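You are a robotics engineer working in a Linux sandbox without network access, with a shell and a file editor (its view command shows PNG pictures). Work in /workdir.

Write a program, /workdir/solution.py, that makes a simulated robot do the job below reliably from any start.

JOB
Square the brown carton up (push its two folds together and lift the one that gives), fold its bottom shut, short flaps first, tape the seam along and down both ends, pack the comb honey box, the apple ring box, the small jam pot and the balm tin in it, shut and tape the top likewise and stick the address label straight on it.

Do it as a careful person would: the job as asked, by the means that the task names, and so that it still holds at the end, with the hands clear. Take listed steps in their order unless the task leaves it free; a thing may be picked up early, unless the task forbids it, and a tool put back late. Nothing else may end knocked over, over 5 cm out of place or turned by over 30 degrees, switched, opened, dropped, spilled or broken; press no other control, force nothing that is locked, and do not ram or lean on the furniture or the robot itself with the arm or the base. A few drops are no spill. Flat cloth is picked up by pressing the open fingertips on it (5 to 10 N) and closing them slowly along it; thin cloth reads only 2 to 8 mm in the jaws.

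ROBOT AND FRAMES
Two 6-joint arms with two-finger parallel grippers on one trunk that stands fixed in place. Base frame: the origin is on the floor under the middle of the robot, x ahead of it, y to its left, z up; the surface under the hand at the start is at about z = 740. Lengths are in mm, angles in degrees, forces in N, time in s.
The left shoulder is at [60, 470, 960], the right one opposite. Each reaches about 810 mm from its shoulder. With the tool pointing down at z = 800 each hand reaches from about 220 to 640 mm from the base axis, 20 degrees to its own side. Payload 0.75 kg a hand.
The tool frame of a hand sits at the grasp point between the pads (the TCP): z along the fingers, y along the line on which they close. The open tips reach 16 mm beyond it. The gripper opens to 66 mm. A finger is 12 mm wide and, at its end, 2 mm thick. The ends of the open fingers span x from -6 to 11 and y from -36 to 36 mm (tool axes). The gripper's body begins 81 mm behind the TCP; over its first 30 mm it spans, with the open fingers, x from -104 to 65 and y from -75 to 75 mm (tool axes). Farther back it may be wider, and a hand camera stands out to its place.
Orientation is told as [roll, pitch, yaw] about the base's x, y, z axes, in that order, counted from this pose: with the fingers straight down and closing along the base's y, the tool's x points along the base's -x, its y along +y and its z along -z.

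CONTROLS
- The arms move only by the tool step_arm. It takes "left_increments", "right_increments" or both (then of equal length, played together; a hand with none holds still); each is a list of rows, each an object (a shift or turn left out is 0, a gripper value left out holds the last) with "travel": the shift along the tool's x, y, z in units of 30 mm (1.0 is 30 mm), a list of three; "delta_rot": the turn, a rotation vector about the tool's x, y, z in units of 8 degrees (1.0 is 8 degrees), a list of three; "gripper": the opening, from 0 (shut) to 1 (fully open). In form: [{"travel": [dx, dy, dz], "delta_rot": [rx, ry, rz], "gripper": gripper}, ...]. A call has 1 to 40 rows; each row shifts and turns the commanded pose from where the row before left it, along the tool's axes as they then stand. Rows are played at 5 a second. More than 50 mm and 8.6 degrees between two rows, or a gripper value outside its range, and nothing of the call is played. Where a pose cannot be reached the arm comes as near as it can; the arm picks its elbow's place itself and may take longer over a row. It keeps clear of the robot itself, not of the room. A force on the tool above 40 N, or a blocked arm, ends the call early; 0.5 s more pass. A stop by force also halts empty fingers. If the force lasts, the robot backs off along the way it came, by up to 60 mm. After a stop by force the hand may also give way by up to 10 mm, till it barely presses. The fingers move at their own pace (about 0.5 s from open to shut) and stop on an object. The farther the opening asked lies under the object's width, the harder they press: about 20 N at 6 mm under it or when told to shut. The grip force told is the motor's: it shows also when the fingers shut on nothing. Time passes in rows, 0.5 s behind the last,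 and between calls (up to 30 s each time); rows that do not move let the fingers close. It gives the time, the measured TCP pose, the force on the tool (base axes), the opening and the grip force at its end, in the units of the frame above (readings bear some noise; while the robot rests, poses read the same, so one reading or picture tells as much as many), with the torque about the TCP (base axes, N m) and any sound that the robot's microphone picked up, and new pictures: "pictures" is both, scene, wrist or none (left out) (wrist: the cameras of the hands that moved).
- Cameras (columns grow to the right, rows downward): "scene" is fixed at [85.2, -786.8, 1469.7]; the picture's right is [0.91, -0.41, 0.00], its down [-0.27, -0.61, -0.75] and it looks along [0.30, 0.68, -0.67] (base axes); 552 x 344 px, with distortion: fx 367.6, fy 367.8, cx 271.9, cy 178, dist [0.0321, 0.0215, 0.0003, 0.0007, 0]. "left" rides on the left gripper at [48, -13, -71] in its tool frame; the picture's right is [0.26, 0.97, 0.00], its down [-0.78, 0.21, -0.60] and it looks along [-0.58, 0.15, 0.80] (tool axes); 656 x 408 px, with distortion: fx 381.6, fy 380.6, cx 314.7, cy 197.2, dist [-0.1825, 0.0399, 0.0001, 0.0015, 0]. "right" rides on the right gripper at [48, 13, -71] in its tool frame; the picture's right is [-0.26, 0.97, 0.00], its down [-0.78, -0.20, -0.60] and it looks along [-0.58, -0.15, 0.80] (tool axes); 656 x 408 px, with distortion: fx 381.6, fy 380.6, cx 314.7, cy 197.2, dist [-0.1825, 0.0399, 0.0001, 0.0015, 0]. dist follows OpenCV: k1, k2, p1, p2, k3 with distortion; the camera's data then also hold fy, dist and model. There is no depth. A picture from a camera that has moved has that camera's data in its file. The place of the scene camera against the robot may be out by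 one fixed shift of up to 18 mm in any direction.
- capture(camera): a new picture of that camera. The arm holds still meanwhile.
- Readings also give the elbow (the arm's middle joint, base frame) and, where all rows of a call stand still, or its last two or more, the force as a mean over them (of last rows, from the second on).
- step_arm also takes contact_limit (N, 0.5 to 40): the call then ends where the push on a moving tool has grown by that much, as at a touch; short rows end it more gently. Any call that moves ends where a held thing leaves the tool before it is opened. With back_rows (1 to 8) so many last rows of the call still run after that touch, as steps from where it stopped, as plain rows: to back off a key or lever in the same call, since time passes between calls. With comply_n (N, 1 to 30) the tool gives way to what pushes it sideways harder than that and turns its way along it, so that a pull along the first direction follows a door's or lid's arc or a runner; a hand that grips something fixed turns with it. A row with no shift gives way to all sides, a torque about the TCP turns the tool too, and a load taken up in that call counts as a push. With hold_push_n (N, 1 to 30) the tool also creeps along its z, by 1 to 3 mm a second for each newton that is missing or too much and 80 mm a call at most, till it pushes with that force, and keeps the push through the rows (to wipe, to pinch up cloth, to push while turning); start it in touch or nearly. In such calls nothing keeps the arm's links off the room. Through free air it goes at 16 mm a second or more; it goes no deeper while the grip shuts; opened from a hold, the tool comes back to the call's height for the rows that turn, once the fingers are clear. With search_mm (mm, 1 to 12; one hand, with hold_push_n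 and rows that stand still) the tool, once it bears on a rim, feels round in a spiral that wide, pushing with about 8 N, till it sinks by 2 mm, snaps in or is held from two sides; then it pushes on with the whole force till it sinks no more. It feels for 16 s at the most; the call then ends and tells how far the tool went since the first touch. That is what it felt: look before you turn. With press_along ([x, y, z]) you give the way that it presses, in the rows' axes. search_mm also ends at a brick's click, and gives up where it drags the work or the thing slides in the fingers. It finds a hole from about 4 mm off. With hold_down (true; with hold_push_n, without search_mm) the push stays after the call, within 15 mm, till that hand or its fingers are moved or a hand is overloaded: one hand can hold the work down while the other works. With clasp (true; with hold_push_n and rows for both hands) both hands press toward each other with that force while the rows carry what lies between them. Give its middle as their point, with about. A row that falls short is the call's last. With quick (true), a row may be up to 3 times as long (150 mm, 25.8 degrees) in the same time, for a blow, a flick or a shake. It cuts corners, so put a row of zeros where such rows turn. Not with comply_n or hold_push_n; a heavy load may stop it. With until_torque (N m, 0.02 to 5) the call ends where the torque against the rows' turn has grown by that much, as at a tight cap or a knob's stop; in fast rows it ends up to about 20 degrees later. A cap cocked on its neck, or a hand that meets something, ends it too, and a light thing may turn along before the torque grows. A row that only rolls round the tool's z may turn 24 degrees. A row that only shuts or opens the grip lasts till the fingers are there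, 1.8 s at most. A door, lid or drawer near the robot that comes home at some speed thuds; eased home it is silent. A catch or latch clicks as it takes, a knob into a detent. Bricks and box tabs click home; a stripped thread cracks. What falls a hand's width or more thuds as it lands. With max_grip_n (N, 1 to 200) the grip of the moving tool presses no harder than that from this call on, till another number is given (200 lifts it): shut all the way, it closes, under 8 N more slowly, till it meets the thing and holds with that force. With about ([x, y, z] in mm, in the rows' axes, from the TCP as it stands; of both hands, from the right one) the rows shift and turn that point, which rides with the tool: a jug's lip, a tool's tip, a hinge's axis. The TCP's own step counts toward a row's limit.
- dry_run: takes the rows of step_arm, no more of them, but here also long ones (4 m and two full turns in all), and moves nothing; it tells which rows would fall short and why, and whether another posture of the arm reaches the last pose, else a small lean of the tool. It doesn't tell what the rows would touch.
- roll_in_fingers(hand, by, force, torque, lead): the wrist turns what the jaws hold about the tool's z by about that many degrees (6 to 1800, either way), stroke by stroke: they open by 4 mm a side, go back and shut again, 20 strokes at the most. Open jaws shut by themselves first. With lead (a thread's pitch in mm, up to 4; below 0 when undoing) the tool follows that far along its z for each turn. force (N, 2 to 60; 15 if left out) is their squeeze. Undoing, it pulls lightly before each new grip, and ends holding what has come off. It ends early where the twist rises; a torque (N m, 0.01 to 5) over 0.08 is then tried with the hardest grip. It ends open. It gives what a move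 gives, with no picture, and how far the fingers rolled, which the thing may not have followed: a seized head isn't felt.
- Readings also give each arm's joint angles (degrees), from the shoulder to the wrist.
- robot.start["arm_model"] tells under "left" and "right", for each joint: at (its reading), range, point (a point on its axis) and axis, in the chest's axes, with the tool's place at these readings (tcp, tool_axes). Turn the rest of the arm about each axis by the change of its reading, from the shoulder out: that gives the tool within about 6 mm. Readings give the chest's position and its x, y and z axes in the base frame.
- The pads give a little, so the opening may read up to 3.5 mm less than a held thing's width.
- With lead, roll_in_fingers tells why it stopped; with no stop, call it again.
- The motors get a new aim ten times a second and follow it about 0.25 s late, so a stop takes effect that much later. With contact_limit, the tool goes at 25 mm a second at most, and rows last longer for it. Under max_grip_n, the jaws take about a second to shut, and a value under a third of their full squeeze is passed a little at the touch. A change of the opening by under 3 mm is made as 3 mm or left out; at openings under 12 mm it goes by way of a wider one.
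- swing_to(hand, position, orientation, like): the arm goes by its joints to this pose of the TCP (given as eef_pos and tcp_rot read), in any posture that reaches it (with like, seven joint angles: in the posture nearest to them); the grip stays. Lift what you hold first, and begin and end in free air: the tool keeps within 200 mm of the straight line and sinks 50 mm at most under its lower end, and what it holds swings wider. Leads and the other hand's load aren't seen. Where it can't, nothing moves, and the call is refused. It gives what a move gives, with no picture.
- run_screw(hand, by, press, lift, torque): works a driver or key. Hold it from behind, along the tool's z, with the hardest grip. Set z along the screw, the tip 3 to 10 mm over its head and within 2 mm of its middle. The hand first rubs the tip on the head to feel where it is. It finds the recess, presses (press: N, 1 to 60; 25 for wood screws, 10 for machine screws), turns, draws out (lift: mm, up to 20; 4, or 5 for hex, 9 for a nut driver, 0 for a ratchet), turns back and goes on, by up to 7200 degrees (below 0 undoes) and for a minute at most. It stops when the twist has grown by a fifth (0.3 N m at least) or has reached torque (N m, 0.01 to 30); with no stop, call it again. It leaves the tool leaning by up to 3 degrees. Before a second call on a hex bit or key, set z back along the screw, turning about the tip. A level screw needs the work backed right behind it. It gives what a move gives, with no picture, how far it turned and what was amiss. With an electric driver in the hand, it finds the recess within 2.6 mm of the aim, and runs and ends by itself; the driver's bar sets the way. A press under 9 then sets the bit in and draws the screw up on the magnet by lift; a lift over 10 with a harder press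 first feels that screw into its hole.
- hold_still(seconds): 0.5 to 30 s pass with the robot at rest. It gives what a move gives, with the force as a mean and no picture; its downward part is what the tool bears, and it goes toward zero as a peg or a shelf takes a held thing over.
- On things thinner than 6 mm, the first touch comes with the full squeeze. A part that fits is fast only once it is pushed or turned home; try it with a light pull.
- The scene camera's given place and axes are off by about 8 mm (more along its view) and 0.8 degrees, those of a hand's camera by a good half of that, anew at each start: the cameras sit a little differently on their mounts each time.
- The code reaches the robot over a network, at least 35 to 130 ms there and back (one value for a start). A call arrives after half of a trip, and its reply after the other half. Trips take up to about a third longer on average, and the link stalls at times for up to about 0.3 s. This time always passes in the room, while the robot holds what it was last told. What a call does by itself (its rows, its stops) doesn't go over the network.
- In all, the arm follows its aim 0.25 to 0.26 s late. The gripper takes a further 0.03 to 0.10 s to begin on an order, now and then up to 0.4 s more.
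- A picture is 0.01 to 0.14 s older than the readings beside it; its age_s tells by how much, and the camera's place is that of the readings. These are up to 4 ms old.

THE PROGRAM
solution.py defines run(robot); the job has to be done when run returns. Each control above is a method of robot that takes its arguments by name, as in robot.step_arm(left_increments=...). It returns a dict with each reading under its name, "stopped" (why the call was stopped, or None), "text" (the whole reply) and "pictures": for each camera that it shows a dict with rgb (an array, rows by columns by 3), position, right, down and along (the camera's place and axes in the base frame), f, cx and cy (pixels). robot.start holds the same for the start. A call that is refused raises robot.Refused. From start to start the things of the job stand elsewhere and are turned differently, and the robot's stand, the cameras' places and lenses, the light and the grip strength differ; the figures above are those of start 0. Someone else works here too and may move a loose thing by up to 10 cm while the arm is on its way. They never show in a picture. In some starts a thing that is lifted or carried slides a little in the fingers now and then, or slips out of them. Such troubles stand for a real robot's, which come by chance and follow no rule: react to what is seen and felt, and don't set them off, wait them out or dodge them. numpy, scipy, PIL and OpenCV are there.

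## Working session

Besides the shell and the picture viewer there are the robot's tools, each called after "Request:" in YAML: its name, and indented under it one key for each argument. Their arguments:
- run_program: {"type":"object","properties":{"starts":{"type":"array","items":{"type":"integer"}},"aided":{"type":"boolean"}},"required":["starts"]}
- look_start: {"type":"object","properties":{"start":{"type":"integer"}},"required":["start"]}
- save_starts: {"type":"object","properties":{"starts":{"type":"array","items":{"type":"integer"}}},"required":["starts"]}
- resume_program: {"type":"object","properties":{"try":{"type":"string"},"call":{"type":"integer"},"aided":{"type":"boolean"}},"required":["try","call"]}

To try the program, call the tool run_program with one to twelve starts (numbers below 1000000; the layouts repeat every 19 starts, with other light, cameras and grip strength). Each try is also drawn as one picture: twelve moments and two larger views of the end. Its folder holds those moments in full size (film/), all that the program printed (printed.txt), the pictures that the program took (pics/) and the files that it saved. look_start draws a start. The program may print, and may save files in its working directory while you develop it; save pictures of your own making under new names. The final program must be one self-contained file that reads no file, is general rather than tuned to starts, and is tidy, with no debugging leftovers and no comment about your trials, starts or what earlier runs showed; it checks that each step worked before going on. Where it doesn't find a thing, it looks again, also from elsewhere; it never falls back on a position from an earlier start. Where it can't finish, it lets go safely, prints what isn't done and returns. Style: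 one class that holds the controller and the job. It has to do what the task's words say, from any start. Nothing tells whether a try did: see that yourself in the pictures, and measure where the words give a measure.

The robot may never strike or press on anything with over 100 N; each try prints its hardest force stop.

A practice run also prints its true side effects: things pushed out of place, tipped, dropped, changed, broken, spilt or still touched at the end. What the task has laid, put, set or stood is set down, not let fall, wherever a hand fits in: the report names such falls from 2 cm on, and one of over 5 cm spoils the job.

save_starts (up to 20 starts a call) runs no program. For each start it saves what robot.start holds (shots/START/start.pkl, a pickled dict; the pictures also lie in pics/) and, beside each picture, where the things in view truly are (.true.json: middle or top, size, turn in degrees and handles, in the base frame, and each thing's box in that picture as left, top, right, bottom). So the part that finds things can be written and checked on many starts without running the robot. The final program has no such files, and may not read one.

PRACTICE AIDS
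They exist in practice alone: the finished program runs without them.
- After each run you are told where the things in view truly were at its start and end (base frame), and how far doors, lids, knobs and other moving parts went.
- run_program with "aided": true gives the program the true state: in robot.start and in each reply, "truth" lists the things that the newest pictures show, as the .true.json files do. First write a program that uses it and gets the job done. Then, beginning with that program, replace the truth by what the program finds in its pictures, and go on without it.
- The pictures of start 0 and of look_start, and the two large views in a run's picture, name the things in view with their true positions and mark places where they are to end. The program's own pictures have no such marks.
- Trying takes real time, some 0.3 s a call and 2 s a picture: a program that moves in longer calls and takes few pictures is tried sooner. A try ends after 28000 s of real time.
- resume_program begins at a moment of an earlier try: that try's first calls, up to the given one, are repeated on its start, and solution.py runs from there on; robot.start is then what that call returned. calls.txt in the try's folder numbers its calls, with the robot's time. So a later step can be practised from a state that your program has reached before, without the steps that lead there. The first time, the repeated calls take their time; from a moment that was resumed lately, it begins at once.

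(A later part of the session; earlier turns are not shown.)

```bash
cd /workdir; cat src/e_room.py src/i_tape.py
```

```text
    # ---------------------------------------------------------------- keeping clear of things

    def arm_balls(self, hand, q, opening):
        """Balls (x, y, z, radius) that cover an arm: its fingers (the first eight), the rest of it, and its load."""
        position, axes = forward(hand, q)
        balls = [(3, side * (opening / 2 + out), z, radius) for side in (-1, 1)
                 for out, z, radius in ((2, 11, 7), (5, -8, 12), (11, -32, 19), (12, -60, 22))]
        balls = np.array(balls + GRIPPER_BALLS + self.load[hand], float)
        balls[:, :3] = position + balls[:, :3] @ axes.T
        elbow = shoulder(hand) + turn(Z, (-1 if hand == 'left' else 1) * q[0]) @ turn(Y, q[1]) @ vec(59.5, 0, 300)
        forearm = np.linspace(position - 200 * axes[:, 2], elbow, 6)[1:]
        return np.vstack([balls[:16], np.column_stack([forearm, np.full(5, 40.)]), balls[16:]])

    @staticmethod
    def boxes(solids):
        """Middles, axes and half sizes of boxes that are given by their corners."""
        solids = np.array(solids).reshape(-1, 8, 3)
        edges = (solids[:, [4, 2, 1]] - solids[:, :1]).transpose(0, 2, 1)
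        sizes = np.linalg.norm(edges, axis=1)
        return solids.mean(axis=1), edges / sizes[:, None], sizes / 2

    @staticmethod
    def gap(balls, boxes):
        """The least distance between balls and boxes."""
        middles, axes, halves = boxes
        beyond = np.abs((balls[None, :, :3] - middles[:, None]) @ axes) - halves[:, None]
        return (np.linalg.norm(np.maximum(beyond, 0), axis=2) + np.minimum(beyond.max(axis=2), 0) - balls[:, 3]).min(initial=np.inf)

    def obstacles(self, *leave_out):
        return self.boxes([solid for name, solids in self.things.items() if name not in leave_out for solid in solids])

    def room(self, q, balls, obstacles, other=None):
        """The least room, in mm or degrees, to the joints' ends, the robot's stand, the table, things and the other arm."""
        least = min(joint_margin(q) - 3, q[2] - 22, q[4] - 10, self.gap(balls, self.stand) - 38, self.gap(balls, obstacles),
                    (balls[8:21, 2] - balls[8:21, 3]).min() - TABLE - 5)
        if other is not None:
            apart = np.linalg.norm(balls[:, None, :3] - other[None, :, :3], axis=2) - balls[:, 3:] - other[:, 3]
            least = min(least, apart[:21, :21].min() - 20, apart.min() - 10)
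        return least

    def leeway(self, left=None, right=None, touch=()):
        """The least room along poses (position, axes[, opening]). The fingers and their load may touch the named things."""
        ways = {hand: way if isinstance(way, list) else [way] for hand, way in zip(HANDS, (left, right)) if way is not None}
        others, touched = self.obstacles(*touch), self.obstacles(*(set(self.things) - set(touch)))
        least, before = np.inf, {}
        for index in range(max(map(len, ways.values()))):
            other = None
            for hand, way in ways.items():
                position, axes, opening = (*way[min(index, len(way) - 1)], None)[:3]
                q = inverse(hand, position, axes)
                if q is None or np.abs(q - before.get(hand, q)).max() > 100:
                    return -1000. + index
                balls = self.arm_balls(hand, q, self.opening(hand) if opening is None else opening)
                least = min(least, self.room(q, balls, others, other), self.gap(balls[8:21], touched))
                before[hand], other = q, balls
        return least

    def rehearse_rows(self, tracks):
        """Follow rows in thought alone, and note the least room that each arm has on them."""
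        obstacles, least = self.obstacles(*self.rehearsal.touch), dict.fromkeys(tracks, np.inf)
        for step in list(zip(*tracks.values()))[::-2][::-1]:
            for hand, (q, opening) in zip(tracks, step):
                self.goal[hand] = q
                self.reading[hand + '_grip_width'] = self.opening(hand) if opening is None else opening
            joints = {hand: self.goal[hand] + self.offset[hand] for hand in HANDS}
            balls = {hand: self.arm_balls(hand, joints[hand], self.opening(hand)) for hand in HANDS}
            for hand in tracks:
                least[hand] = min(least[hand], self.room(joints[hand], balls[hand], obstacles, balls[HANDS[hand == 'left']]))
        self.rehearsal.rooms += least.values()
        return True

    def rehearse(self, action, style, touch):
        """Go through an action on a copy of the job that moves nothing. Gives how cramped it is and its least room."""
        twin = copy.copy(self)
        twin.goal, twin.things, twin.goods, twin.load, twin.reading = map(dict, (self.goal, self.things, self.goods, self.load, self.reading))
        twin.rehearsal = SimpleNamespace(touch=touch, rooms=[])
        try:
            getattr(twin, action.__name__)(*style)
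        except RuntimeError:
            return 1e9 - len(twin.rehearsal.rooms), -np.inf
        return np.exp(-np.maximum(twin.rehearsal.rooms, -40) / 3).sum(), min(twin.rehearsal.rooms)

    def best_style(self, action, *choices, touch=('carton',)):
        """The values that leave an action the most room, one from each list of choices; earlier ones are preferred."""
        known = {}

        def cost(picks):
            if picks not in known:
                known[picks] = self.rehearse(action, [row[pick] for row, pick in zip(choices, picks)], touch)
            return known[picks][0] + .02 * sum(picks)

        picks = (0,) * len(choices)
        for index in list(range(len(choices))) * 3:
            picks = min((picks[:index] + (pick,) + picks[index + 1:] for pick in range(len(choices[index]))), key=cost)
        return known[picks][1], [row[pick] for row, pick in zip(choices, picks)]

    def perform(self, action, *choices, **options):
        """Do an action in the style that leaves it the most room."""
        room, style = self.best_style(action, *choices, **options)
        if room < -8:
            raise RuntimeError('there is no room to ' + action.__name__.replace('_', ' '))
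        return action(*style)

    def travel(self, hand, position, axes, opening=None, **options):
        """Take an arm through free air to a pose, by the shortest of many ways that keeps clear of everything."""
        start, goal = self.goal[hand] + self.offset[hand], inverse(hand, position, axes)
        if joint_margin(goal) < 0:
            raise RuntimeError(f'the {hand} arm cannot reach {position.round()}')
        if self.rehearsal:
            return self.play({hand: [(goal - self.offset[hand], opening)]})
        width = max(self.opening(hand), opening or 0)
        partner = HANDS[hand == 'left']
        other = self.arm_balls(partner, self.goal[partner] + self.offset[partner], self.opening(partner))
        obstacles, legs = self.obstacles(), {}

        def room(q):
            balls = self.arm_balls(hand, q, width)
            return min(self.room(q, balls, obstacles, other), (balls[:, 2] - balls[:, 3]).min() - TABLE)

        def leg(a, b):
            key = a.tobytes(), b.tobytes()
            if key not in legs:
                steps = np.linspace(a, b, int(np.abs((b - a) * JOINT_WEIGHT).max() / 2.5) + 3)
                legs[key] = min(room(q) - min(12, ends + 1.5 * min(np.abs(q - start).max(), np.abs(q - goal).max())) for q in steps)
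            return legs[key]

        def detours(q):
            place, turned = forward(hand, q)
            home = unit((shoulder(hand) - place) * (1, 1, 0))
            shifts = [Z * 50, Z * 120, Z * 190, -60 * turned[:, 2], Z * 90 - 70 * turned[:, 2], Z * 70 + home * 90, Z * 150 + home * 130]
            return [[]] + [[q] for q in (inverse(hand, place + shift, turned) for shift in shifts) if joint_margin(q) > 3]

        ends = min(room(start), room(goal)) - 2
        ways = [[start, *first, *middle, *last, goal] for first in detours(start) for last in detours(goal)
                for middle in ([], [vec(*REST[hand])], [np.r_[REST[hand][:3], (start + goal)[3:] / 2]])]
        ways.sort(key=lambda way: np.abs(np.diff(way, axis=0) * JOINT_WEIGHT).sum() + 5 * len(way))
        for shortfall in (0, -6):
            for way in ways:
                if all(leg(a, b) >= shortfall for a, b in zip(way, way[1:])):
                    return self.move_joints(**{hand: way[1:]}, opening=opening, **options)
        raise RuntimeError(f'the {hand} arm finds no free way to {position.round()}')

    def park(self, *hands):
        for hand in hands:
            if np.abs(self.goal[hand] + self.offset[hand] - REST[hand]).max() > 3:
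                self.travel(hand, *forward(hand, REST[hand]))

    # ---------------------------------------------------------------- taping

    def note_gun(self, place):
        self.gun = vec(*place)
        parts = block((-17, 93), (-48, 63), (0, 60)), block((93, 154), (-63, 5), (0, 58)), block((-154, -17), (-30, -4), (0, 49))
        self.things['tape gun'] = [vec(*place[:2], TABLE) + part @ turn(Z, place[2]).T for part in parts]

    def gun_grasp(self, up, opening, back=0):
        """The pose that takes the lying gun by its handle, so slanted that the gun's weight rests the handle on the hand."""
        x, y, yaw = self.gun
        axes = turn(Z, yaw) @ GUN_GRIP[1]
        return vec(x, y, TABLE + 29 + up) + turn(Z, yaw) @ GUN_GRIP[0] - back * axes[:, 2], axes, opening

    def take_gun(self):
        self.travel('right', *self.gun_grasp(90, 50))
        self.move(right=self.gun_grasp(50, 50), rest=1)
        self.settle('right')
        self.move(right=self.gun_grasp(0, 50), speed=60)
        self.grip('right', 0)
        self.things.pop('tape gun')
        self.in_hand = GUN_GRIP
        self.load['right'] = [(*(vec(*ball[:3]) - GUN_GRIP[0]) @ GUN_GRIP[1], ball[3]) for ball in GUN_BALLS]
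        self.move(right=self.gun_grasp(110, 0), speed=80)

    def roller(self, along, up, lean, across=0):
        """The pose that holds the gun upright over the seam, with its handle leaning to the left and its roller at this spot."""
        axes = turn(Y, -lean) @ frame(-Y, x=-Z)
        return self.deck(vec(along, across, up) + axes @ (self.in_hand[0] - ROLLER), axes @ self.in_hand[1], 0)

    def put_gun_back(self):
        self.travel('right', *self.gun_grasp(90, 0))
        self.move(right=self.gun_grasp(25, 0), rest=1)
        self.settle('right')
        self.move(right=self.gun_grasp(-5, 0), speed=30)
        self.in_hand, self.load['right'] = None, []
        self.move(right=self.gun_grasp(0, 30), speed=10)
        self.grip('right', 50)
        self.move(right=self.gun_grasp(90, 50), speed=80)
        self.note_gun(self.gun)

    def roll(self, *spots, **options):
        return self.move(right=[self.roller(*spot) for spot in spots], **options)

    def start_tape(self, lean):
        """Roll the tape up the right wall and along the seam as far as the left hand, which holds the flaps."""
        self.travel('right', *self.roller(165, 45, lean + 12))
        self.roll((152, -42, lean), rest=1)
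        self.settle('right')
        self.probe()
        self.roll((114, -42, lean), (118, -12, lean), speed=30)
        self.probe()
        self.roll((140, -2, lean + 1), (138, 18, lean + 4), (124, 26, lean + 5), (110, 22, lean + 5), (110, 2, lean + 3), (0, 2, 15), speed=40)
        self.probe()
        self.shift('left', 60 * Z)

    def holds(self):
        """The roomiest poses in which the left hand can press on the far long flap while the gun goes by."""
        poses = [self.deck(*tip(vec(along, 68, 2), pointing(heading, pitch, spin), 0)) for along in (-70, -45, -20)
                 for heading in range(-60, 1, 10) for pitch in (15, 25, 35, 45) for spin in range(-180, 180, 30)]
        guns = [self.roller(*spot) for spot in ((-60, 2, 18), (-112, 4, 28), (-142, 18, 40), (-148, -56, 49))]
        return sorted(poses, key=lambda pose: -self.leeway([(pose[0] + up * Z, *pose[1:]) for up in (35, -22)], guns, ['carton']))[:10]

    def end_tape(self, hold, lean):
        """With the left hand pressing the carton down, roll on and down the left wall, and part the tape by drawing the gun off."""
        self.travel('left', hold[0] + 35 * Z, *hold[1:])
        self.shift('left', -57 * Z, speed=50)
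        self.probe()
        self.roll((-60, 2, 18), (-112, 4, 28), (-122, 22, 34), (-142, 18, 40), (-150, -5, 45), (-150, -20, lean), speed=40)
        self.roll((-116, -20, lean), (-116, -58, lean), speed=30)
        self.probe()
        self.roll((-148, -56, lean), (-148, -10, 42), (-142, 30, 32), (-110, 110, 15), speed=60)
        self.shift('left', 70 * Z)

    def close_end(self):
        skews = (-12, -17, -7, -22, -27, 7, 12, 17, 22), (0, 6, -6, 12, -12, 18, -18)
        self.perform(self.crease_short_flaps, *skews)
        self.locate()
        self.perform(self.shut_flaps, *skews)
        self.locate()
        self.take_gun()
        self.perform(self.start_tape, (12, 16, 8, 20, 4, 24))
        self.perform(self.end_tape, self.holds(), (49, 45, 53))
        self.park('left')
        self.put_gun_back()
```

```bash
cd /workdir; cat src/c_camera.py src/d_fit.py src/e_survey.py
```

```text
    # ---------------------------------------------------------------- cameras

    @staticmethod
    def picture_axes(picture):
        u, _, vt = np.linalg.svd(np.column_stack([picture['right'], picture['down'], picture['along']]))
        return u @ vt

    def look(self, *names):
        """New shots from the named cameras, with the arms at rest."""
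        hands = [name for name in names if name in HANDS]
        if hands:
            self.play({hand: [(self.goal[hand], None)] for hand in hands}, pictures='both' if 'scene' in names else 'wrist')
        else:
            self.reading.update(self.robot.capture(camera='scene'))
        return [self.shot(name) for name in names]

    def shot(self, name):
        """The newest picture of a camera, with what is needed to place it."""
        return self.develop(name, self.reading['pictures'][name], {hand: self.read_joints(hand) for hand in HANDS},
                            {hand: self.opening(hand) for hand in HANDS})

    def develop(self, name, picture, joints, openings):
        """Take the lens distortion out of a picture and work out its colours."""
        height, width = picture['rgb'].shape[:2]
        size = (width, height) if name == 'scene' else (width + 100, height + 60)
        shot = SimpleNamespace(name=name, joints=joints, openings=openings, focal=picture['f'], middle=vec(*size) / 2,
                               given=(vec(*picture['position']), self.picture_axes(picture)))
        lens = np.array([[picture['f'], 0, picture['cx']], [0, picture['fy'], picture['cy']], [0, 0, 1]])
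        pinhole = np.array([[shot.focal, 0, shot.middle[0]], [0, shot.focal, shot.middle[1]], [0, 0, 1]])
        columns, rows = cv2.initUndistortRectifyMap(lens, vec(*picture['dist']), None, pinhole, size, cv2.CV_32FC1)
        shot.inside = (columns > 1) & (columns < width - 2) & (rows > 1) & (rows < height - 2)
        shot.raw = cv2.GaussianBlur(cv2.remap(picture['rgb'].astype(np.float32), columns, rows, cv2.INTER_LINEAR), (0, 0), .6)
        self.tint(self.place(shot))
        shot.seen = self.unhidden(shot)
        return shot

    def tint(self, shot):
        """Take the camera's colour cast out of a shot."""
        shot.rgb = shot.raw * self.balance[shot.name].astype(np.float32)
        red, green, blue = cv2.split(shot.rgb)
        shot.light = (red + green + blue) / 3
        shot.warm = (red - blue) / (red + blue + 20)
        shot.green = (2 * green - red - blue) / (2 * green + red + blue + 40)

    def balance_colours(self, shots):
        """Set a camera's gains so that the table, the bluest large area before the robot, always has the same hue."""
        grid = np.stack(np.meshgrid(np.arange(260, 560, 6.), np.arange(-550, 300, 6.), [TABLE]), axis=-1)[:, :, 0]
        colours = np.vstack([self.sample(shot.raw, self.project(shot, grid))[self.sample(shot.seen, self.project(shot, grid)) > .99]
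                             for shot in shots])
        colours = colours[(colours.mean(axis=1) > 50) & (colours.max(axis=1) < 250)]
        if len(colours) > 300:
            colours = colours[np.argsort(colours[:, 0] / colours[:, 2])]
            table = np.median(colours[len(colours) // 20:len(colours) // 3], axis=0)
            self.balance[shots[0].name] = np.clip(vec(.87, 1, 1.14) * table[1] / table, .85, 1.15)
        for shot in shots:
            self.tint(shot)

    def place(self, shot):
        """Give a shot its camera's true place."""
        error = self.mount_error[shot.name]
        if shot.name == 'scene':
            shot.eye, shot.axes = shot.given[0] + error[:3], turn(error[3:], 1) @ shot.given[1]
        else:
            position, axes = forward(shot.name, shot.joints[shot.name] + self.offset[shot.name])
            shot.eye = position + axes @ (self.mount[shot.name][0] + error[:3])
            shot.axes = axes @ turn(error[3:], 1) @ self.mount[shot.name][1]
        return shot

    @staticmethod
    def project(shot, points):
        local = (points - shot.eye) @ shot.axes
        return shot.middle + shot.focal * local[..., :2] / np.maximum(local[..., 2:], 5)

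    @staticmethod
    def on_plane(shot, pixels, point, normal=Z):
        """Where the rays through these pixels meet a plane."""
        flat = (np.asarray(pixels, float) - shot.middle) / shot.focal
        rays = np.concatenate([flat, np.ones_like(flat[..., :1])], axis=-1) @ shot.axes.T
        return shot.eye + rays * ((point - shot.eye) @ normal / (rays @ normal))[..., None]

    @staticmethod
    def sample(image, pixels):
        pixels = pixels.astype(np.float32)
        return cv2.remap(image.astype(np.float32), pixels[..., 0], pixels[..., 1], cv2.INTER_LINEAR)

    def outline(self, shot, solids):
        """The pixels that convex solids cover."""
        mask = np.zeros(shot.light.shape, np.uint8)
        for solid in solids:
            depth = (solid - shot.eye) @ shot.axes[:, 2] - 12
            front, behind = solid[depth > 0], solid[depth <= 0]
            if len(front):
                share = depth[depth > 0, None] / (depth[depth > 0, None] - depth[None, depth <= 0])
                cut = (front[:, None] + share[..., None] * (behind[None] - front[:, None])).reshape(-1, 3)
                pixels = self.project(shot, np.vstack([front, cut]))
                cv2.fillConvexPoly(mask, cv2.convexHull(np.round(pixels * 4).astype(np.int32)), 1, shift=2)
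        return mask

    # ---------------------------------------------------------------- fitting shapes to pictures

    def hand_solids(self, hand, joints, opening):
        """The two fingers and the body of a gripper."""
        position, axes = forward(hand, joints + self.offset[hand])
        finger = np.vstack([block((-3, 8), (0, 2), [18.5]), block((-26, 21), (0, 30), [-45]), block((-26, 21), (0, 30), [-66])])
        solids = [(finger + Y * opening / 2) * (1, side, 1) for side in (-1, 1)]
        solids += [block((-27, 27), (-76, 76), (-66, -100)), block((-104, 65), (-32, 32), (-70, -140)), block((-32, 32), (-32, 32), (-100, -240))]
        return [position + solid @ axes.T for solid in solids]

    def unhidden(self, shot, margin=9):
        """The pixels of a shot that no gripper covers."""
        solids = []
        for hand in HANDS:
            parts = self.hand_solids(hand, shot.joints[hand], shot.openings[hand])
            solids += parts[:2] if hand == shot.name else parts
        hidden = self.outline(shot, solids)
        return shot.inside & (cv2.distanceTransform(1 - hidden, cv2.DIST_L2, 3) > (3 if shot.name == 'scene' else margin))

    def rim_samples(self, shot, solids, spacing):
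        """Spots along the joint outline of convex solids, as pairs of corners, shares between them and outward normals."""
        covered = self.outline(shot, solids)
        spots, base = [], 0
        for solid in solids:
            pixels = self.project(shot, solid)
            depth = (solid - shot.eye) @ shot.axes[:, 2]
            ring = cv2.convexHull(pixels.astype(np.float32), returnPoints=False).ravel()
            for a, b in zip(ring, np.roll(ring, -1)):
                along = pixels[b] - pixels[a]
                length = np.linalg.norm(along)
                if length > 2 and min(depth[a], depth[b]) > 20:
                    count = int(min(length, 600) / spacing) + 1
                    spots += [(base + a, base + b, (i + .5) / count, along[1] / length, -along[0] / length) for i in range(count)]
            base += len(solid)
        spots = np.array(spots).reshape(-1, 5)
        if not len(spots):
            return spots
        outside = self.spot_pixels(shot, np.vstack(solids), spots) + 3.5 * spots[:, 3:]
        return spots[(self.sample(1 - covered, outside[None])[0] > .9)]

    def spot_pixels(self, shot, corners, spots):
        first, second = corners[spots[:, 0].astype(int)], corners[spots[:, 1].astype(int)]
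        return self.project(shot, first + spots[:, 2:3] * (second - first))

    def match_rim(self, shot, solids, paint, reach, spacing=9.):
        """Find, along the normals of the outline, where the painted region truly ends."""
        inner, outer, contrast = paint
        spots = self.rim_samples(shot, solids, spacing)
        if not len(spots):
            return spots, np.zeros((0, 2)), 0
        pixels = self.spot_pixels(shot, np.vstack(solids), spots)
        steps = np.arange(-reach - 4, reach + 4.1, .5)
        line = pixels[:, None] + steps[:, None] * spots[:, None, 3:]
        inner, outer, contrast, seen = (self.sample(image, line) for image in (inner, outer, contrast, shot.seen))

        def shifted(rows, by):
            return rows[:, 8 + by:rows.shape[1] - 8 + by]

        strength = np.abs(shifted(contrast, -2) - shifted(contrast, 2))
        fits = (shifted(inner, -7) > .5) & (shifted(outer, 7) > .5) & (np.minimum(shifted(seen, -8), shifted(seen, 8)) > .99)
        best = np.argmax(strength * fits * np.exp(-.5 * (steps[8:-8] / reach) ** 2), axis=1)
        index = np.arange(len(spots))
        best = np.clip(best, 1, strength.shape[1] - 2)
        before, peak, after = (strength[index, best + k] for k in (-1, 0, 1))
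        found = steps[8:-8][best] + .5 * np.clip(.5 * (before - after) / np.minimum(before - 2 * peak + after, -1e-6), -1, 1)
        good = fits[index, best] & (peak > 6)
        return spots[good], (pixels + found[:, None] * spots[:, 3:])[good], int((seen[:, len(steps) // 2] > .99).sum())

    def fit(self, shots, build, start, spread, paint, reaches=(20, 10, 5, 3), spacing=9.):
        """Adjust the numbers of a shape till its outline lies on the edges in the shots.

        build turns the numbers into solids; spread tells how far each may stray from start. Gives the numbers,
        the count of outline spots that agree and the count of those in view.
        """
        numbers, start, spread = np.array(start, float), np.array(start, float), np.array(spread, float)
        paints = [paint(shot) for shot in shots]
        agree = in_view = 0
        for reach in reaches:
            solids = build(numbers)
            matches = [self.match_rim(shot, solids, colours, reach, spacing) for shot, colours in zip(shots, paints)]
            in_view = sum(count for _, _, count in matches)

            def misses(values):
                corners = np.vstack(build(values))
                return np.concatenate([((self.spot_pixels(shot, corners, spots) - pixels) * spots[:, 3:]).sum(axis=1)
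                                       for shot, (spots, pixels, _) in zip(shots, matches)])

            miss = misses(numbers)
            slopes = np.column_stack([(misses(numbers + .01 * nudge) - miss) / .01 for nudge in np.eye(len(numbers))])
            step = np.zeros(len(numbers))
            for scale in (reach / 2, reach / 3, reach / 5, reach / 6, reach / 6):
                weight = 1 / (1 + ((miss + slopes @ step) / max(scale, .7)) ** 2) / max(2, reach / 2) ** 2
                step = -np.linalg.solve(slopes.T @ (slopes * weight[:, None]) + np.diag(spread ** -2),
                                        slopes.T @ (weight * miss) + (numbers - start) / spread ** 2)
            numbers += step
            agree = int((np.abs(miss + slopes @ step) < 2).sum())
        build(numbers)
        return numbers, agree, in_view

    # ---------------------------------------------------------------- the carton's shape

    @staticmethod
    def carton_solids(middle, axes, square=90., flaps=np.zeros((2, 4))):
        """Walls and flaps. The carton's x runs left to right, y bottom to top, z from its front wall to its back wall.

        flaps holds the bottom's and the top's angles in the order front, right, back, left.
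        """
        side = WIDTH * vec(cos(square), 0, sin(square))
        left, right = -(LENGTH * X + side) / 2, (LENGTH * X - side) / 2
        ring = [left, right, right + side, left + side, left]
        solids = []
        for wall, (a, b) in enumerate(zip(ring, ring[1:])):
            half, along = np.linalg.norm(b - a) / 2, unit(b - a)
            out = vec(along[2], 0, -along[0])
            height = 47. if wall % 2 else 51.
            centre = (a + b + CARD * out) / 2
            solids.append(centre + block((-half, half), (-height, height), (-CARD / 2, CARD / 2)) @ [along, Y, out])
            for end, angle in zip((-Y, Y), np.radians(flaps[:, wall])):
                away, face = end * np.cos(angle) - out * np.sin(angle), out * np.cos(angle) + end * np.sin(angle)
                solids.append(centre + height * end + block((3 - half, half - 3), (0, FLAP), (-CARD / 2, CARD / 2)) @ [along, away, face])
        return [middle + solid @ axes.T for solid in solids]

    def lying_carton(self, x, y, yaw, square=2., flaps=np.zeros((2, 4))):
        middle = vec(x, y, TABLE + 3.5) + turn(Z, yaw) @ vec(cos(square), 0, sin(square)) * WIDTH / 2
        return self.carton_solids(middle, turn(Z, yaw), square, flaps)

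    @staticmethod
    def card_on_table(shot):
        return (shot.warm > .11) & (shot.warm < .55), shot.warm < -.07, shot.rgb[..., 0] - shot.rgb[..., 2]

    def find_flat_carton(self, shots):
        """A rough place and turn of the flat carton: where the most card and the least table fall inside its outline."""
        xs, ys = np.arange(0, 900, 6.), np.arange(-800, 500, 6.)
        grid = np.stack(np.meshgrid(xs, ys, [TABLE + 10], indexing='ij'), axis=-1)[:, :, 0]
        votes, weights = 0., 0.
        for shot in shots:
            card, table, _ = self.card_on_table(shot)
            pixels = self.project(shot, grid)
            nearness = (400 / np.linalg.norm(grid - shot.eye, axis=2)) ** 2 * ((grid - shot.eye) @ shot.axes[:, 2] > 50)
            votes = votes + nearness * self.sample((card * 1. - table) * shot.seen, pixels)
            weights = weights + nearness * self.sample((card | table) * shot.seen, pixels)
        votes = (votes / (weights + .3)).astype(np.float32)
        cells = np.stack(np.meshgrid(*[np.arange(-50, 51) * 6.] * 2, indexing='ij'), axis=-1)
        best = -np.inf, None
        for yaw in range(-170, -9, 3):
            beyond = (np.abs(cells @ turn(Z, yaw)[:2, :2]) - ((LENGTH + WIDTH) / 2, 135)).max(axis=2)
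            score = cv2.filter2D(votes, -1, ((beyond < 0) - .7 * ((beyond >= 0) & (beyond < 35))).astype(np.float32), borderType=cv2.BORDER_CONSTANT)
            i, j = np.unravel_index(score.argmax(), score.shape)
            if score[i, j] > best[0]:
                best = score[i, j], vec(*(vec(xs[i], ys[j]) - turn(Z, yaw)[:2, 0] * WIDTH / 2), yaw)
        return best[1]

    def fit_mount(self, shots):
        """Place a hand camera on its gripper by the outline of the open fingers, which is the same in all its shots."""
        hand, fingers = shots[0].name, SimpleNamespace(**vars(shots[0]))
        fingers.light = np.sort([shot.raw.max(axis=2) for shot in shots], axis=0)[-2]
        rows, columns = np.indices(fingers.light.shape)
        fingers.seen = fingers.inside & (rows < 330) & (np.abs(columns - fingers.middle[0]) < 255)
        tip = np.vstack([block((-2, 7.9), (0, 1.8), [17]), block((-17.7, 16.9), (4.2, 20.5), [-27])]) + Y * OPEN / 2

        def build(error):
            fingers.eye, fingers.axes = self.mount[hand][0] + error[:3], turn(error[3:], 1) @ self.mount[hand][1]
            return [tip, tip * (1, -1, 1)]

        error, agree, in_view = self.fit([fingers], build, np.zeros(6), [5] * 3 + [.3] * 3,
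                                         lambda shot: (shot.light < 125, shot.light > 135, shot.light), (45, 30, 18, 12, 8, 5, 3), 3.)
        return (error, [.8] * 3 + [.4] * 3) if agree > .6 * in_view else (np.zeros(6), [4.] * 3 + [.4] * 3)

    def calibrate(self, shots):
        """Fit the joint offsets and camera mounts together with the flat carton. Gives its place, or None."""
        def build(numbers):
            for index, hand in enumerate(HANDS):
                self.offset[hand], self.mount_error[hand] = numbers[3 + 12 * index:][:12].reshape(2, 6).copy()
            self.mount_error['scene'] = numbers[27:].copy()
            for shot in shots:
                self.place(shot)
            return self.lying_carton(*numbers[:3])

        start, spread = [], [100, 100, 20]
        for name in self.balance:
            own = [shot for shot in shots if shot.name == name]
            self.balance_colours(own)
            if name in HANDS:
                self.mount_error[name], doubt = self.fit_mount(own)
                start += [0] * 6 + list(self.mount_error[name])
                spread += [2.] * 6 + doubt
        for shot in shots:
            shot.seen = self.unhidden(self.place(shot))
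        start = np.r_[self.find_flat_carton(shots), start, np.zeros(6)]
        numbers, agree, in_view = self.fit(shots, build, start, spread + [12.] * 3 + [.8] * 3, self.card_on_table,
                                           (60, 45, 30, 20, 12, 8, 5, 3, 3))
        self.quality = agree, in_view
        return numbers[:3] if agree > 400 and agree > .5 * in_view else None

    # ---------------------------------------------------------------- looking the table over

    def survey(self):
        """Look at the table from many sides. Gives the shots."""
        shots = []
        for index, (left, right) in enumerate(zip(SURVEY['left'], SURVEY['right'])):
            scene = index in (1, 7)
            self.move_joints(left, right, opening=OPEN, rest=2, pictures='both' if scene else 'wrist')
            shots += [self.shot(name) for name in HANDS + ('scene',) * scene]
        return shots
```

```bash
cd /workdir; cat src/f_open.py src/g_stand.py src/h_flaps.py src/j_turn.py src/k_pack.py
```

```text
    # ---------------------------------------------------------------- opening the flat carton

    def open_carton(self, x, y, yaw):
        """Push the two folds together, the left one held down, and lift the right one over in an arc."""
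        along = turn(Z, yaw) @ X

        def at(side, out, up, lean):
            axes = frame(along * side * sin(lean) - Z * cos(lean), x=along * side)
            return tip(vec(x, y, TABLE + up) + out * along, axes, 50, (8, 0, 17))

        def arc(angle):
            early = max(0, 1 - angle / 60)
            return at(1, 8 * early - 118, 1, 19.5), at(-1, 120 + 170 * cos(angle) + 3.6 * sin(angle) - 14 * early, 170 * sin(angle) - 4, 5 - 1.5 * early)

        for hand, pose in zip(HANDS, (at(1, -128, 90, 19.5), at(-1, 300, 90, 3.5))):
            self.travel(hand, *pose)
        self.move(at(1, -128, 25, 19.5), at(-1, 300, 25, 3.5), rest=1)
        self.settle(*HANDS)
        self.move(at(1, -128, 1, 19.5), at(-1, 300, 2, 3.5), speed=40)
        self.settle(*HANDS, tolerance=1)
        self.move(at(1, -110, 1, 19.5), at(-1, 276, 2, 3.5), speed=20, pictures='both')
        self.move_both([arc(angle) for angle in (6, 12, 18, 24)], speed=25, pictures='both')
        self.move_both([arc(angle) for angle in (32, 45, 60, 75, 90, 100)], speed=40, rest=3, pictures='both')
        self.move((self.goal_pose('left')[0] + 30 * Z - 22 * along, None), (self.goal_pose('right')[0] + 50 * Z + 15 * along, None), speed=40)
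        self.move((self.goal_pose('left')[0] + 130 * Z - 60 * along, None), (self.goal_pose('right')[0] + 60 * Z + 60 * along, None))

    # ---------------------------------------------------------------- standing the carton up

    def note_carton(self, middle, axes, square, flaps):
        self.carton = SimpleNamespace(middle=middle, axes=axes, square=square, flaps=np.array(flaps, float))
        self.things['carton'] = self.carton_solids(middle, axes, square, self.carton.flaps)

    def note_flaps(self, front, right, back, left):
        carton = self.carton
        self.note_carton(carton.middle, carton.axes, carton.square, [(front, right, back, left), carton.flaps[1]])

    def deck(self, position, axes, opening=None):
        """A pose from the standing carton's frame: x to its right, y to its back, z up from the upper long creases."""
        turned = np.column_stack([self.carton.axes[:, 0], self.carton.axes[:, 2], Z])
        return self.carton.middle + 51 * Z + turned @ position, turned @ axes, opening

    def stand_up(self, place):
        """Take the lying carton by its upper near flap and stand it on its far end, still holding that flap."""
        middle, axes, square = self.carton.middle, self.carton.axes, self.carton.square
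        standing = turn(Z, WORK_YAW) @ turn(X, -90)
        slant = 85 * vec(cos(square), 0, sin(square))
        pinch = vec(0, -112, slant[2] + 2)
        foot = 53 if self.carton.flaps[1].all() else 136
        corners = np.vstack([block((-120, 120), (-136, foot), [0]) + side * (slant + 3 * Z) for side in (-1, 1)])
        end = vec(*place, TABLE + foot) + standing @ (85 * Z - slant)

        def way(pitch, swing):
            grasp, tilted = frame(turn(Z, swing) @ Y, x=turn(Z, swing) @ X), axes @ turn(X, -pitch)
            poses = [(middle + axes @ pinch - back * (tilted @ grasp)[:, 2], tilted @ grasp, OPEN) for back in (70, 0)]
            for share in np.linspace(0, 1, 7):
                turned, centre = blend(tilted, standing, share), middle + (end - middle) * share
                centre[2] = TABLE + 25 * np.sqrt(share) - (corners @ turned.T)[:, 2].min()
                poses.append((centre + turned @ pinch, turned @ grasp, 0))
            return poses + [(end + standing @ pinch - 2 * Z, standing @ grasp, 0)]

        poses = max((way(pitch, swing) for pitch in (8, 15, 22, 30, 38) for swing in (0, 15, 30, -15)),
                    key=lambda poses: min(10, self.leeway(None, poses, ['carton'])))
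        self.travel('right', *poses[0])
        self.move(right=poses[1], speed=70)
        self.move(right=[(*poses[1][:2], 30), (*poses[2][:2], 16)], speed=60)
        self.grip('right', 0)
        self.move(right=poses[3:-1], speed=90, spin=25)
        self.move(right=poses[-1], speed=35, rest=2)
        self.note_carton(end, standing, square, self.carton.flaps)

    def square_up(self, place):
        """While the right hand holds the back, push the front past square so that it springs back to square."""
        middle, turned = vec(*place, TABLE + 136), turn(Z, WORK_YAW)

        def push(square, off=0):
            return tip(middle + turned @ vec(-124 - 150 * cos(square) - off, 85 - 150 * sin(square), 14), pointing(-90, 25), 0)

        self.travel('left', *push(self.carton.square - 8, 25))
        self.move([push(square) for square in (80, 95, 110, 125)], speed=70, rest=5)
        self.move([push(square) for square in (110, 95, 88)] + [push(88, 30)], speed=60)
        self.grip('right', 40)
        self.move((self.goal_pose('left')[0] + vec(0, 60, 60), None), (self.goal_pose('right')[0] + 80 * Z, None))
        self.note_carton(middle, self.carton.axes, 90, self.carton.flaps)

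    # ---------------------------------------------------------------- shutting the flaps

    @staticmethod
    def on_flap(heading, angle, out, along=0.):
        """A spot on the outside of the upper flap that folds toward heading, out from its crease, in the deck's frame."""
        reach, height = (87, 0) if heading % 180 else (122, -4)
        return turn(Z, heading) @ vec(out * sin(angle) - 2 * cos(angle) - reach, along, out * cos(angle) + 2 * sin(angle) + height)

    def crease_short_flaps(self, left_skew, right_skew):
        """Fold both short flaps in by pressing on their edges, which hardly shoves the carton."""
        def both(angle, press):
            slope, overlap = (np.interp(angle, (20, 40, 55, 70, 100), row) for row in ((-16, 0, 15, 25, 33), (26, 24, 22, 20, 18)))
            return [self.deck(*ski(self.on_flap(heading, angle, FLAP, askew) - press * Z, turn(Z, heading) @ turn(Y, slope) @ Z, heading + askew, 40, overlap))
                    for heading, askew in ((0, left_skew), (180, right_skew))]

        for hand, pose in zip(HANDS, both(0, -35)):
            self.travel(hand, *pose)
        self.move(*both(0, -6))
        self.move_both([both(angle, press) for angle, press in ((0, 7), (8, 9), (16, 9), (25, 9), (40, 9), (55, 8), (70, 7), (82, 6), (94, 6))], speed=45)
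        self.move_both([both(angle, -4) for angle in (80, 65, 50)] + [both(50, -70)], speed=90)
        self.note_flaps(0, 47, 0, 47)

    def shut_flaps(self, left_skew, right_skew):
        """Hold both short flaps down, lever the front flap over them, fold the back flap, and keep the left hand on the seam."""
        def left(spot, press, pitch=42, opening=0, roll=0):
            return self.deck(*tip(spot - press * Z, pointing(left_skew, pitch, roll), opening, (8, 0, 17)))

        def corner(heading, angle, press, aside=0):
            roll = np.interp(angle, (16, 40, 55), (20, 8, 0))
            spot = self.on_flap(heading + 90, angle, FLAP, 117) - turn(Z, heading) @ vec(0, aside, press)
            return self.deck(*ski(spot, turn(Z, heading) @ turn(X, roll) @ turn(Y, -5) @ Z, heading + (right_skew if heading else left_skew), 0, 58))

        def lever(spot, press, pitch=68, opening=OPEN):
            return self.deck(*tip(spot - press * Z, pointing(-90, pitch, 90), opening, (3, -opening / 2 - 1, 17)))

        def shorts(angle, press):
            return left(self.on_flap(0, angle, np.interp(angle, (50, 90), (55, 40)), 35), press), lever(self.on_flap(180, angle, 62, 68), press)

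        for hand, pose in zip(HANDS, shorts(45, -75)):
            self.travel(hand, *pose)
        self.move(*shorts(45, -5), speed=90)
        self.move_both([shorts(angle, press) for angle, press in ((60, 2), (75, 6), (90, 10))], speed=50)
        self.move(right=[lever(vec(60, -out, -2), 9, 68, opening) for out, opening in ((76, 56), (83, 46), (85, 38))], speed=25)
        self.move(right=[lever(vec(60, -85, -2), 9, pitch, opening) for pitch, opening in ((65, 30), (61, 22), (56, 14))], speed=25, spin=12)
        self.move(right=lever(vec(60, -85, -2), 9, 38, 14), spin=15)
        self.move([left(vec(-82, 35, 0), -75, 25), corner(0, 44, -25)], speed=90)
        self.move([corner(0, 44, -3), corner(0, 44, 12)], speed=40)
        self.move(right=[lever(vec(60, -out, up), 0, pitch, 44) for out, up, pitch in ((70, 0, 40), (35, 22, 50), (-5, 55, 62), (-20, 95, 76))], speed=70)
        self.move([corner(0, 60, 14), corner(0, 75, 14), corner(0, 90, 14, 14)], speed=50)
        self.move(left(vec(-100, -50, 2), 22, 26, 0, 15), speed=50)
        self.note_flaps(90, 90, 0, 90)
        self.travel('right', *corner(180, 0, -35))
        self.move(right=corner(180, 0, -6))
        self.move(right=[corner(180, angle, 15) for angle in (0, 8, 16, 25, 35, 45)], speed=45)
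        self.move(right=[corner(180, 60, 13), corner(180, 75, 11), corner(180, 90, 10, 6)], speed=45)
        self.move([left(vec(-90, -14, 2), 12, 30, 0, 22), left(vec(-80, 0, 2), 14, 30, 28, 22), left(vec(-80, 0, 2), 32, 30, 28)], speed=40)
        self.shift('right', 90 * Z)
        self.note_flaps(90, 90, 90, 90)

    # ---------------------------------------------------------------- turning the carton over

    def lay_down(self, place):
        """Clasp the end walls and lay the carton on its back, open end to the robot. Only the fingers' very ends grip card."""
        start, end = self.carton.middle, vec(*place, TABLE + 89)
        first_yaw = np.degrees(np.arctan2(self.carton.axes[1, 0], self.carton.axes[0, 0]))

        def clasp(side, roll, hinge, angle, gap=-10, up=0):
            share = angle / 90
            turned = turn(Z, first_yaw + (LYING_YAW - first_yaw) * share) @ turn(X, -angle)
            middle = start + (end - start) * share + Z * (up + 50 * sin(2 * angle))
            return tip(middle + turned @ vec(side * (124 + gap), -42, 10), turned @ frame(-side * X, x=Z) @ turn(Z, roll) @ turn(Y, hinge), 56)

        def way(*style):
            return ([clasp(*style, 0, 35), clasp(*style, 0, 8), clasp(*style, 0)] + [clasp(*style, angle, up=25) for angle in range(0, 91, 15)]
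                    + [clasp(*style, 90, up=2), clasp(*style, 90, 10), clasp(*style, 90, 35, 15)])

        carton = self.things.pop('carton')
        left, right = (max((way(side, roll, hinge) for roll in range(0, 360, 15) for hinge in (0, -5)),
                           key=lambda poses: self.leeway(**{hand: poses})) for hand, side in zip(HANDS, (-1, 1)))
        self.things['carton'] = carton
        self.travel('left', *left[0])
        self.travel('right', *right[0])
        self.move(left[1], right[1], speed=60, rest=1)
        self.settle(*HANDS)
        self.move(left[2], right[2], speed=25, rest=1)
        self.move(left[3:-3], right[3:-3], speed=70, spin=24)
        self.move(left[-3], right[-3], speed=30, rest=1)
        self.move(left[-2:], right[-2:], speed=40)
        self.note_carton(end, turn(Z, LYING_YAW), 90, [[0] * 4, [90] * 4])

    # ---------------------------------------------------------------- packing

    @staticmethod
    def good_solid(name, x, y, yaw):
        length, width, height = GOODS[name]
        return vec(x, y, TABLE) + block((-length / 2, length / 2), (-width / 2, width / 2), (0, height)) @ turn(Z, yaw).T

    def note_good(self, name, place):
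        self.goods[name] = vec(*place)
        self.things[name] = [self.good_solid(name, *place)]

    @staticmethod
    def good_grasp(name, place, style, up=0, opening=OPEN):
        """The pose that grips a good across its width. The style is the hand's turn, its tilt about the jaws and its shift along the good."""
        height, (swing, tilt, slide) = GOODS[name][2], style
        axes = turn(Z, place[2] + swing) @ frame(-Z, x=X)
        middle = vec(*place[:2], TABLE + max(9, height - 22) + 17 * cos(tilt) + 5 * abs(sin(tilt)) + up)
        return middle + slide * axes[:, 0], axes @ turn(Y, tilt), opening

    def grasp_room(self, hand, name, place, style):
        """How much room a hand has to take a good from a place or to set it there."""
        own = self.things.pop(name)
        room = self.leeway(**{hand: [self.good_grasp(name, place, style, up) for up in (80, 45, 20, 0)]})
        self.things[name] = own
        return room

    @staticmethod
    def grasp_styles(name):
        boxy = GOODS[name][0] > GOODS[name][1]
        return [(swing, tilt, slide) for swing in range(0, 360, 180 if boxy else 15) for tilt in (0, 12, -12, 24, -24, 36, -36)
                for slide in ((-3, -18, 12, -32, 26) if boxy else (0,))]

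    def stowing_grasp(self, name, place):
        """The right hand's roomiest upright grip on a good, the only kind that fits into the carton: room and style."""
        boxy = GOODS[name][0] > GOODS[name][1]
        return max((min(15, self.grasp_room('right', name, place, style)) - abs(wrap(place[2] + style[0] - 40)) / 200, style)
                   for style in ((swing, 0, -12 * boxy) for swing in range(0, 360, 180 if boxy else 30)))

    def good_gap(self, name, place):
        """How far a good at this place would be from the other things."""
        half = (GOODS[name][0] - GOODS[name][1]) / 2
        balls = [(*vec(*place[:2], TABLE + 15) + side * half * turn(Z, place[2])[:, 0], 34 if half else 28) for side in (-1, 1)]
        return self.gap(np.array(balls), self.obstacles(name))

    def free_places(self, name, xs, ys):
        """Places on the table for a good, each with its distance from the other things."""
        places = [(x, y, yaw) for x in xs for y in ys for yaw in range(0, 180, 20 if GOODS[name][0] > GOODS[name][1] else 180)]
        return [(gap, place) for gap, place in ((self.good_gap(name, place), place) for place in places) if gap > 6]

    def rated_grasps(self, name, place):
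        """The grips on a good, best first: room, hand and style."""
        return sorted(((min(10, self.grasp_room(hand, name, place, style)) - abs(style[1]) / 30 - abs(style[2] + 3) / 8, hand, style)
                       for hand in HANDS for style in self.grasp_styles(name)), reverse=True)

    def plan_carry(self, name, places):
        """The roomiest way to carry a good to one of the rated places: room, hand, place and style."""
        best = -np.inf, None, None, None
        for pick_room, hand, style in self.rated_grasps(name, self.goods[name])[:8]:
            for rating, (x, y, yaw) in sorted(places, reverse=True)[:20]:
                for spin in range(0, 360, 180 if GOODS[name][0] > GOODS[name][1] else 45):
                    if min(pick_room, rating) > best[0]:
                        room = min(pick_room, rating, self.grasp_room(hand, name, (x, y, yaw + spin), style))
                        best = max(best, (room, hand, (x, y, yaw + spin), style), key=lambda plan: plan[0])
        return best

    def plan_relay(self, name):
        """How to bring a good to where the right hand can grip it upright."""
        return self.plan_carry(name, [(min(gap, self.stowing_grasp(name, place)[0]), place)
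                                      for gap, place in self.free_places(name, range(295, 420, 20), range(-45, 70, 15))])

    def plan_aside(self, name):
        """How to put a good out of the way."""
        return self.plan_carry(name, [(gap / 4, place) for gap, place in self.free_places(name, range(310, 500, 30), range(150, 400, 30))])

    def pick(self, hand, name, style):
        self.travel(hand, *self.good_grasp(name, self.goods[name], style, 80))
        self.move(**{hand: self.good_grasp(name, self.goods[name], style, 35)}, rest=1)
        self.settle(hand, tolerance=1)
        self.move(**{hand: self.good_grasp(name, self.goods[name], style)}, speed=50)
        self.grip(hand, 0, max_grip_n=9)
        position, axes = self.goal_pose(hand)
        middle, along = self.things.pop(name)[0].mean(axis=0), turn(Z, self.goods[name][2])[:, 0] * (GOODS[name][0] - GOODS[name][1]) / 2
        self.load[hand] = [(*(middle + side * along - position) @ axes, 32) for side in (-1, 1)]
        self.shift(hand, 80 * Z, speed=90)

    def set_down(self, hand, name, place, style):
        self.travel(hand, *self.good_grasp(name, place, style, 80, 0))
        self.move(**{hand: self.good_grasp(name, place, style, 20, 0)})
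        self.move(**{hand: self.good_grasp(name, place, style, -2, 0)}, speed=35, rest=1)
        self.grip(hand, OPEN, max_grip_n=200)
        self.load[hand] = []
        self.note_good(name, place)
        self.shift(hand, 80 * Z, speed=90)

    def carry(self, name, plan):
        room, hand, place, style = plan
        if room < -2:
            raise RuntimeError(f'there is no room to move the {name}')
        self.park(HANDS[hand == 'left'])
        self.pick(hand, name, style)
        self.set_down(hand, name, place, style)

    def drag_good(self, name):
        """Slide a good that no hand can grip to a roomier place, with the finger ends pressed on its top."""
        start, top = self.goods[name], TABLE + GOODS[name][2]
        least = min(3, self.good_gap(name, start) - 1)
        ends = [start + turn(Z, heading) @ X * far for heading in range(0, 360, 30) for far in (35, 60, 90)]
        ends = [end for end in ends if end[0] > min(start[0], 290) and all(self.good_gap(name, place) > least for place in np.linspace(start, end, 6))]

        def way(end, swing, tilt):
            axes = turn(Z, swing) @ frame(-Z, x=X) @ turn(Y, tilt)
            return [tip(vec(*place[:2], top + up), axes, 16) for place, up in ((start, 70), (start, 12), (start, -6), (end, -6), (end, 70))]

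        end = max(ends, key=lambda end: self.rated_grasps(name, end)[0][0] - np.linalg.norm(end - start) / 40, default=start)
        own = self.things.pop(name)
        room, hand, poses = max(((self.leeway(**{hand: way(end, swing, tilt)}) - abs(tilt) / 3, hand, way(end, swing, tilt)) for hand in HANDS
                                 for swing in range(0, 360, 20) for tilt in (0, 9, -9)), key=lambda option: option[0])
        self.things[name] = own
        if ends and room > 0:
            self.park(HANDS[hand == 'left'])
            self.travel(hand, *poses[0])
            self.move(**{hand: poses[1]}, rest=1)
            self.settle(hand)
            self.move(**{hand: poses[2:4]}, speed=35, rest=1)
            self.note_good(name, end)
            self.move(**{hand: poses[4]})

    def relay(self, name):
        """Bring a good within the right hand's reach, after putting aside the goods that are in the way."""
        plan = self.plan_relay(name)
        if plan[0] < 1:
            self.drag_good(name)
            plan = self.plan_relay(name)
        for other in set(self.goods) - {name}:
            if plan[0] < 3:
                solids = self.things.pop(other)
                better = self.plan_relay(name)
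                self.things[other] = solids
                if better[0] > plan[0] + 1:
                    self.carry(other, self.plan_aside(other))
                    plan = self.plan_relay(name)
        self.carry(name, plan)

    def stow(self, name, end, lean):
        """Lower the held good at one end of the carton. The hand leans so that the good comes to lie by a long wall."""
        _, width, height = GOODS[name]
        axes, side = turn(X, lean) @ frame(-Z, x=end * X), np.sign(lean)
        floor = -96 + width / 2 * sin(abs(lean)) + (max(9, height - 22) + 17) * cos(lean)

        def at(aside, up, opening=None):
            return self.deck(vec(42 * end, 83 * sin(lean) + side * aside, up), axes, opening)

        self.travel('right', *at(8, 150))
        self.move(right=at(8, 75), rest=1)
        self.settle('right')
        self.move(right=[at(8, 28), at(-5, 14), at(-5, -20), at(3, floor + 12)], speed=50)
        self.move(right=at(5, floor - 1), speed=25, rest=1, pictures='both')
        self.grip('right', min(OPEN, width + 12), max_grip_n=200)
        self.load['right'] = []
        self.move(right=[at(-6, floor + 25), at(-3, 14), at(5, 28), at(5, 130)], speed=60, pictures='both')

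    def pack(self):
        for name, end, lean in zip(GOODS, (-1, 1, -1, 1), (25, 25, -15, -15)):
            if self.stowing_grasp(name, self.goods[name])[0] < 3:
                self.relay(name)
            self.park('left')
            self.pick('right', name, self.stowing_grasp(name, self.goods[name])[1])
            self.stow(name, end, lean)
            del self.goods[name]
```

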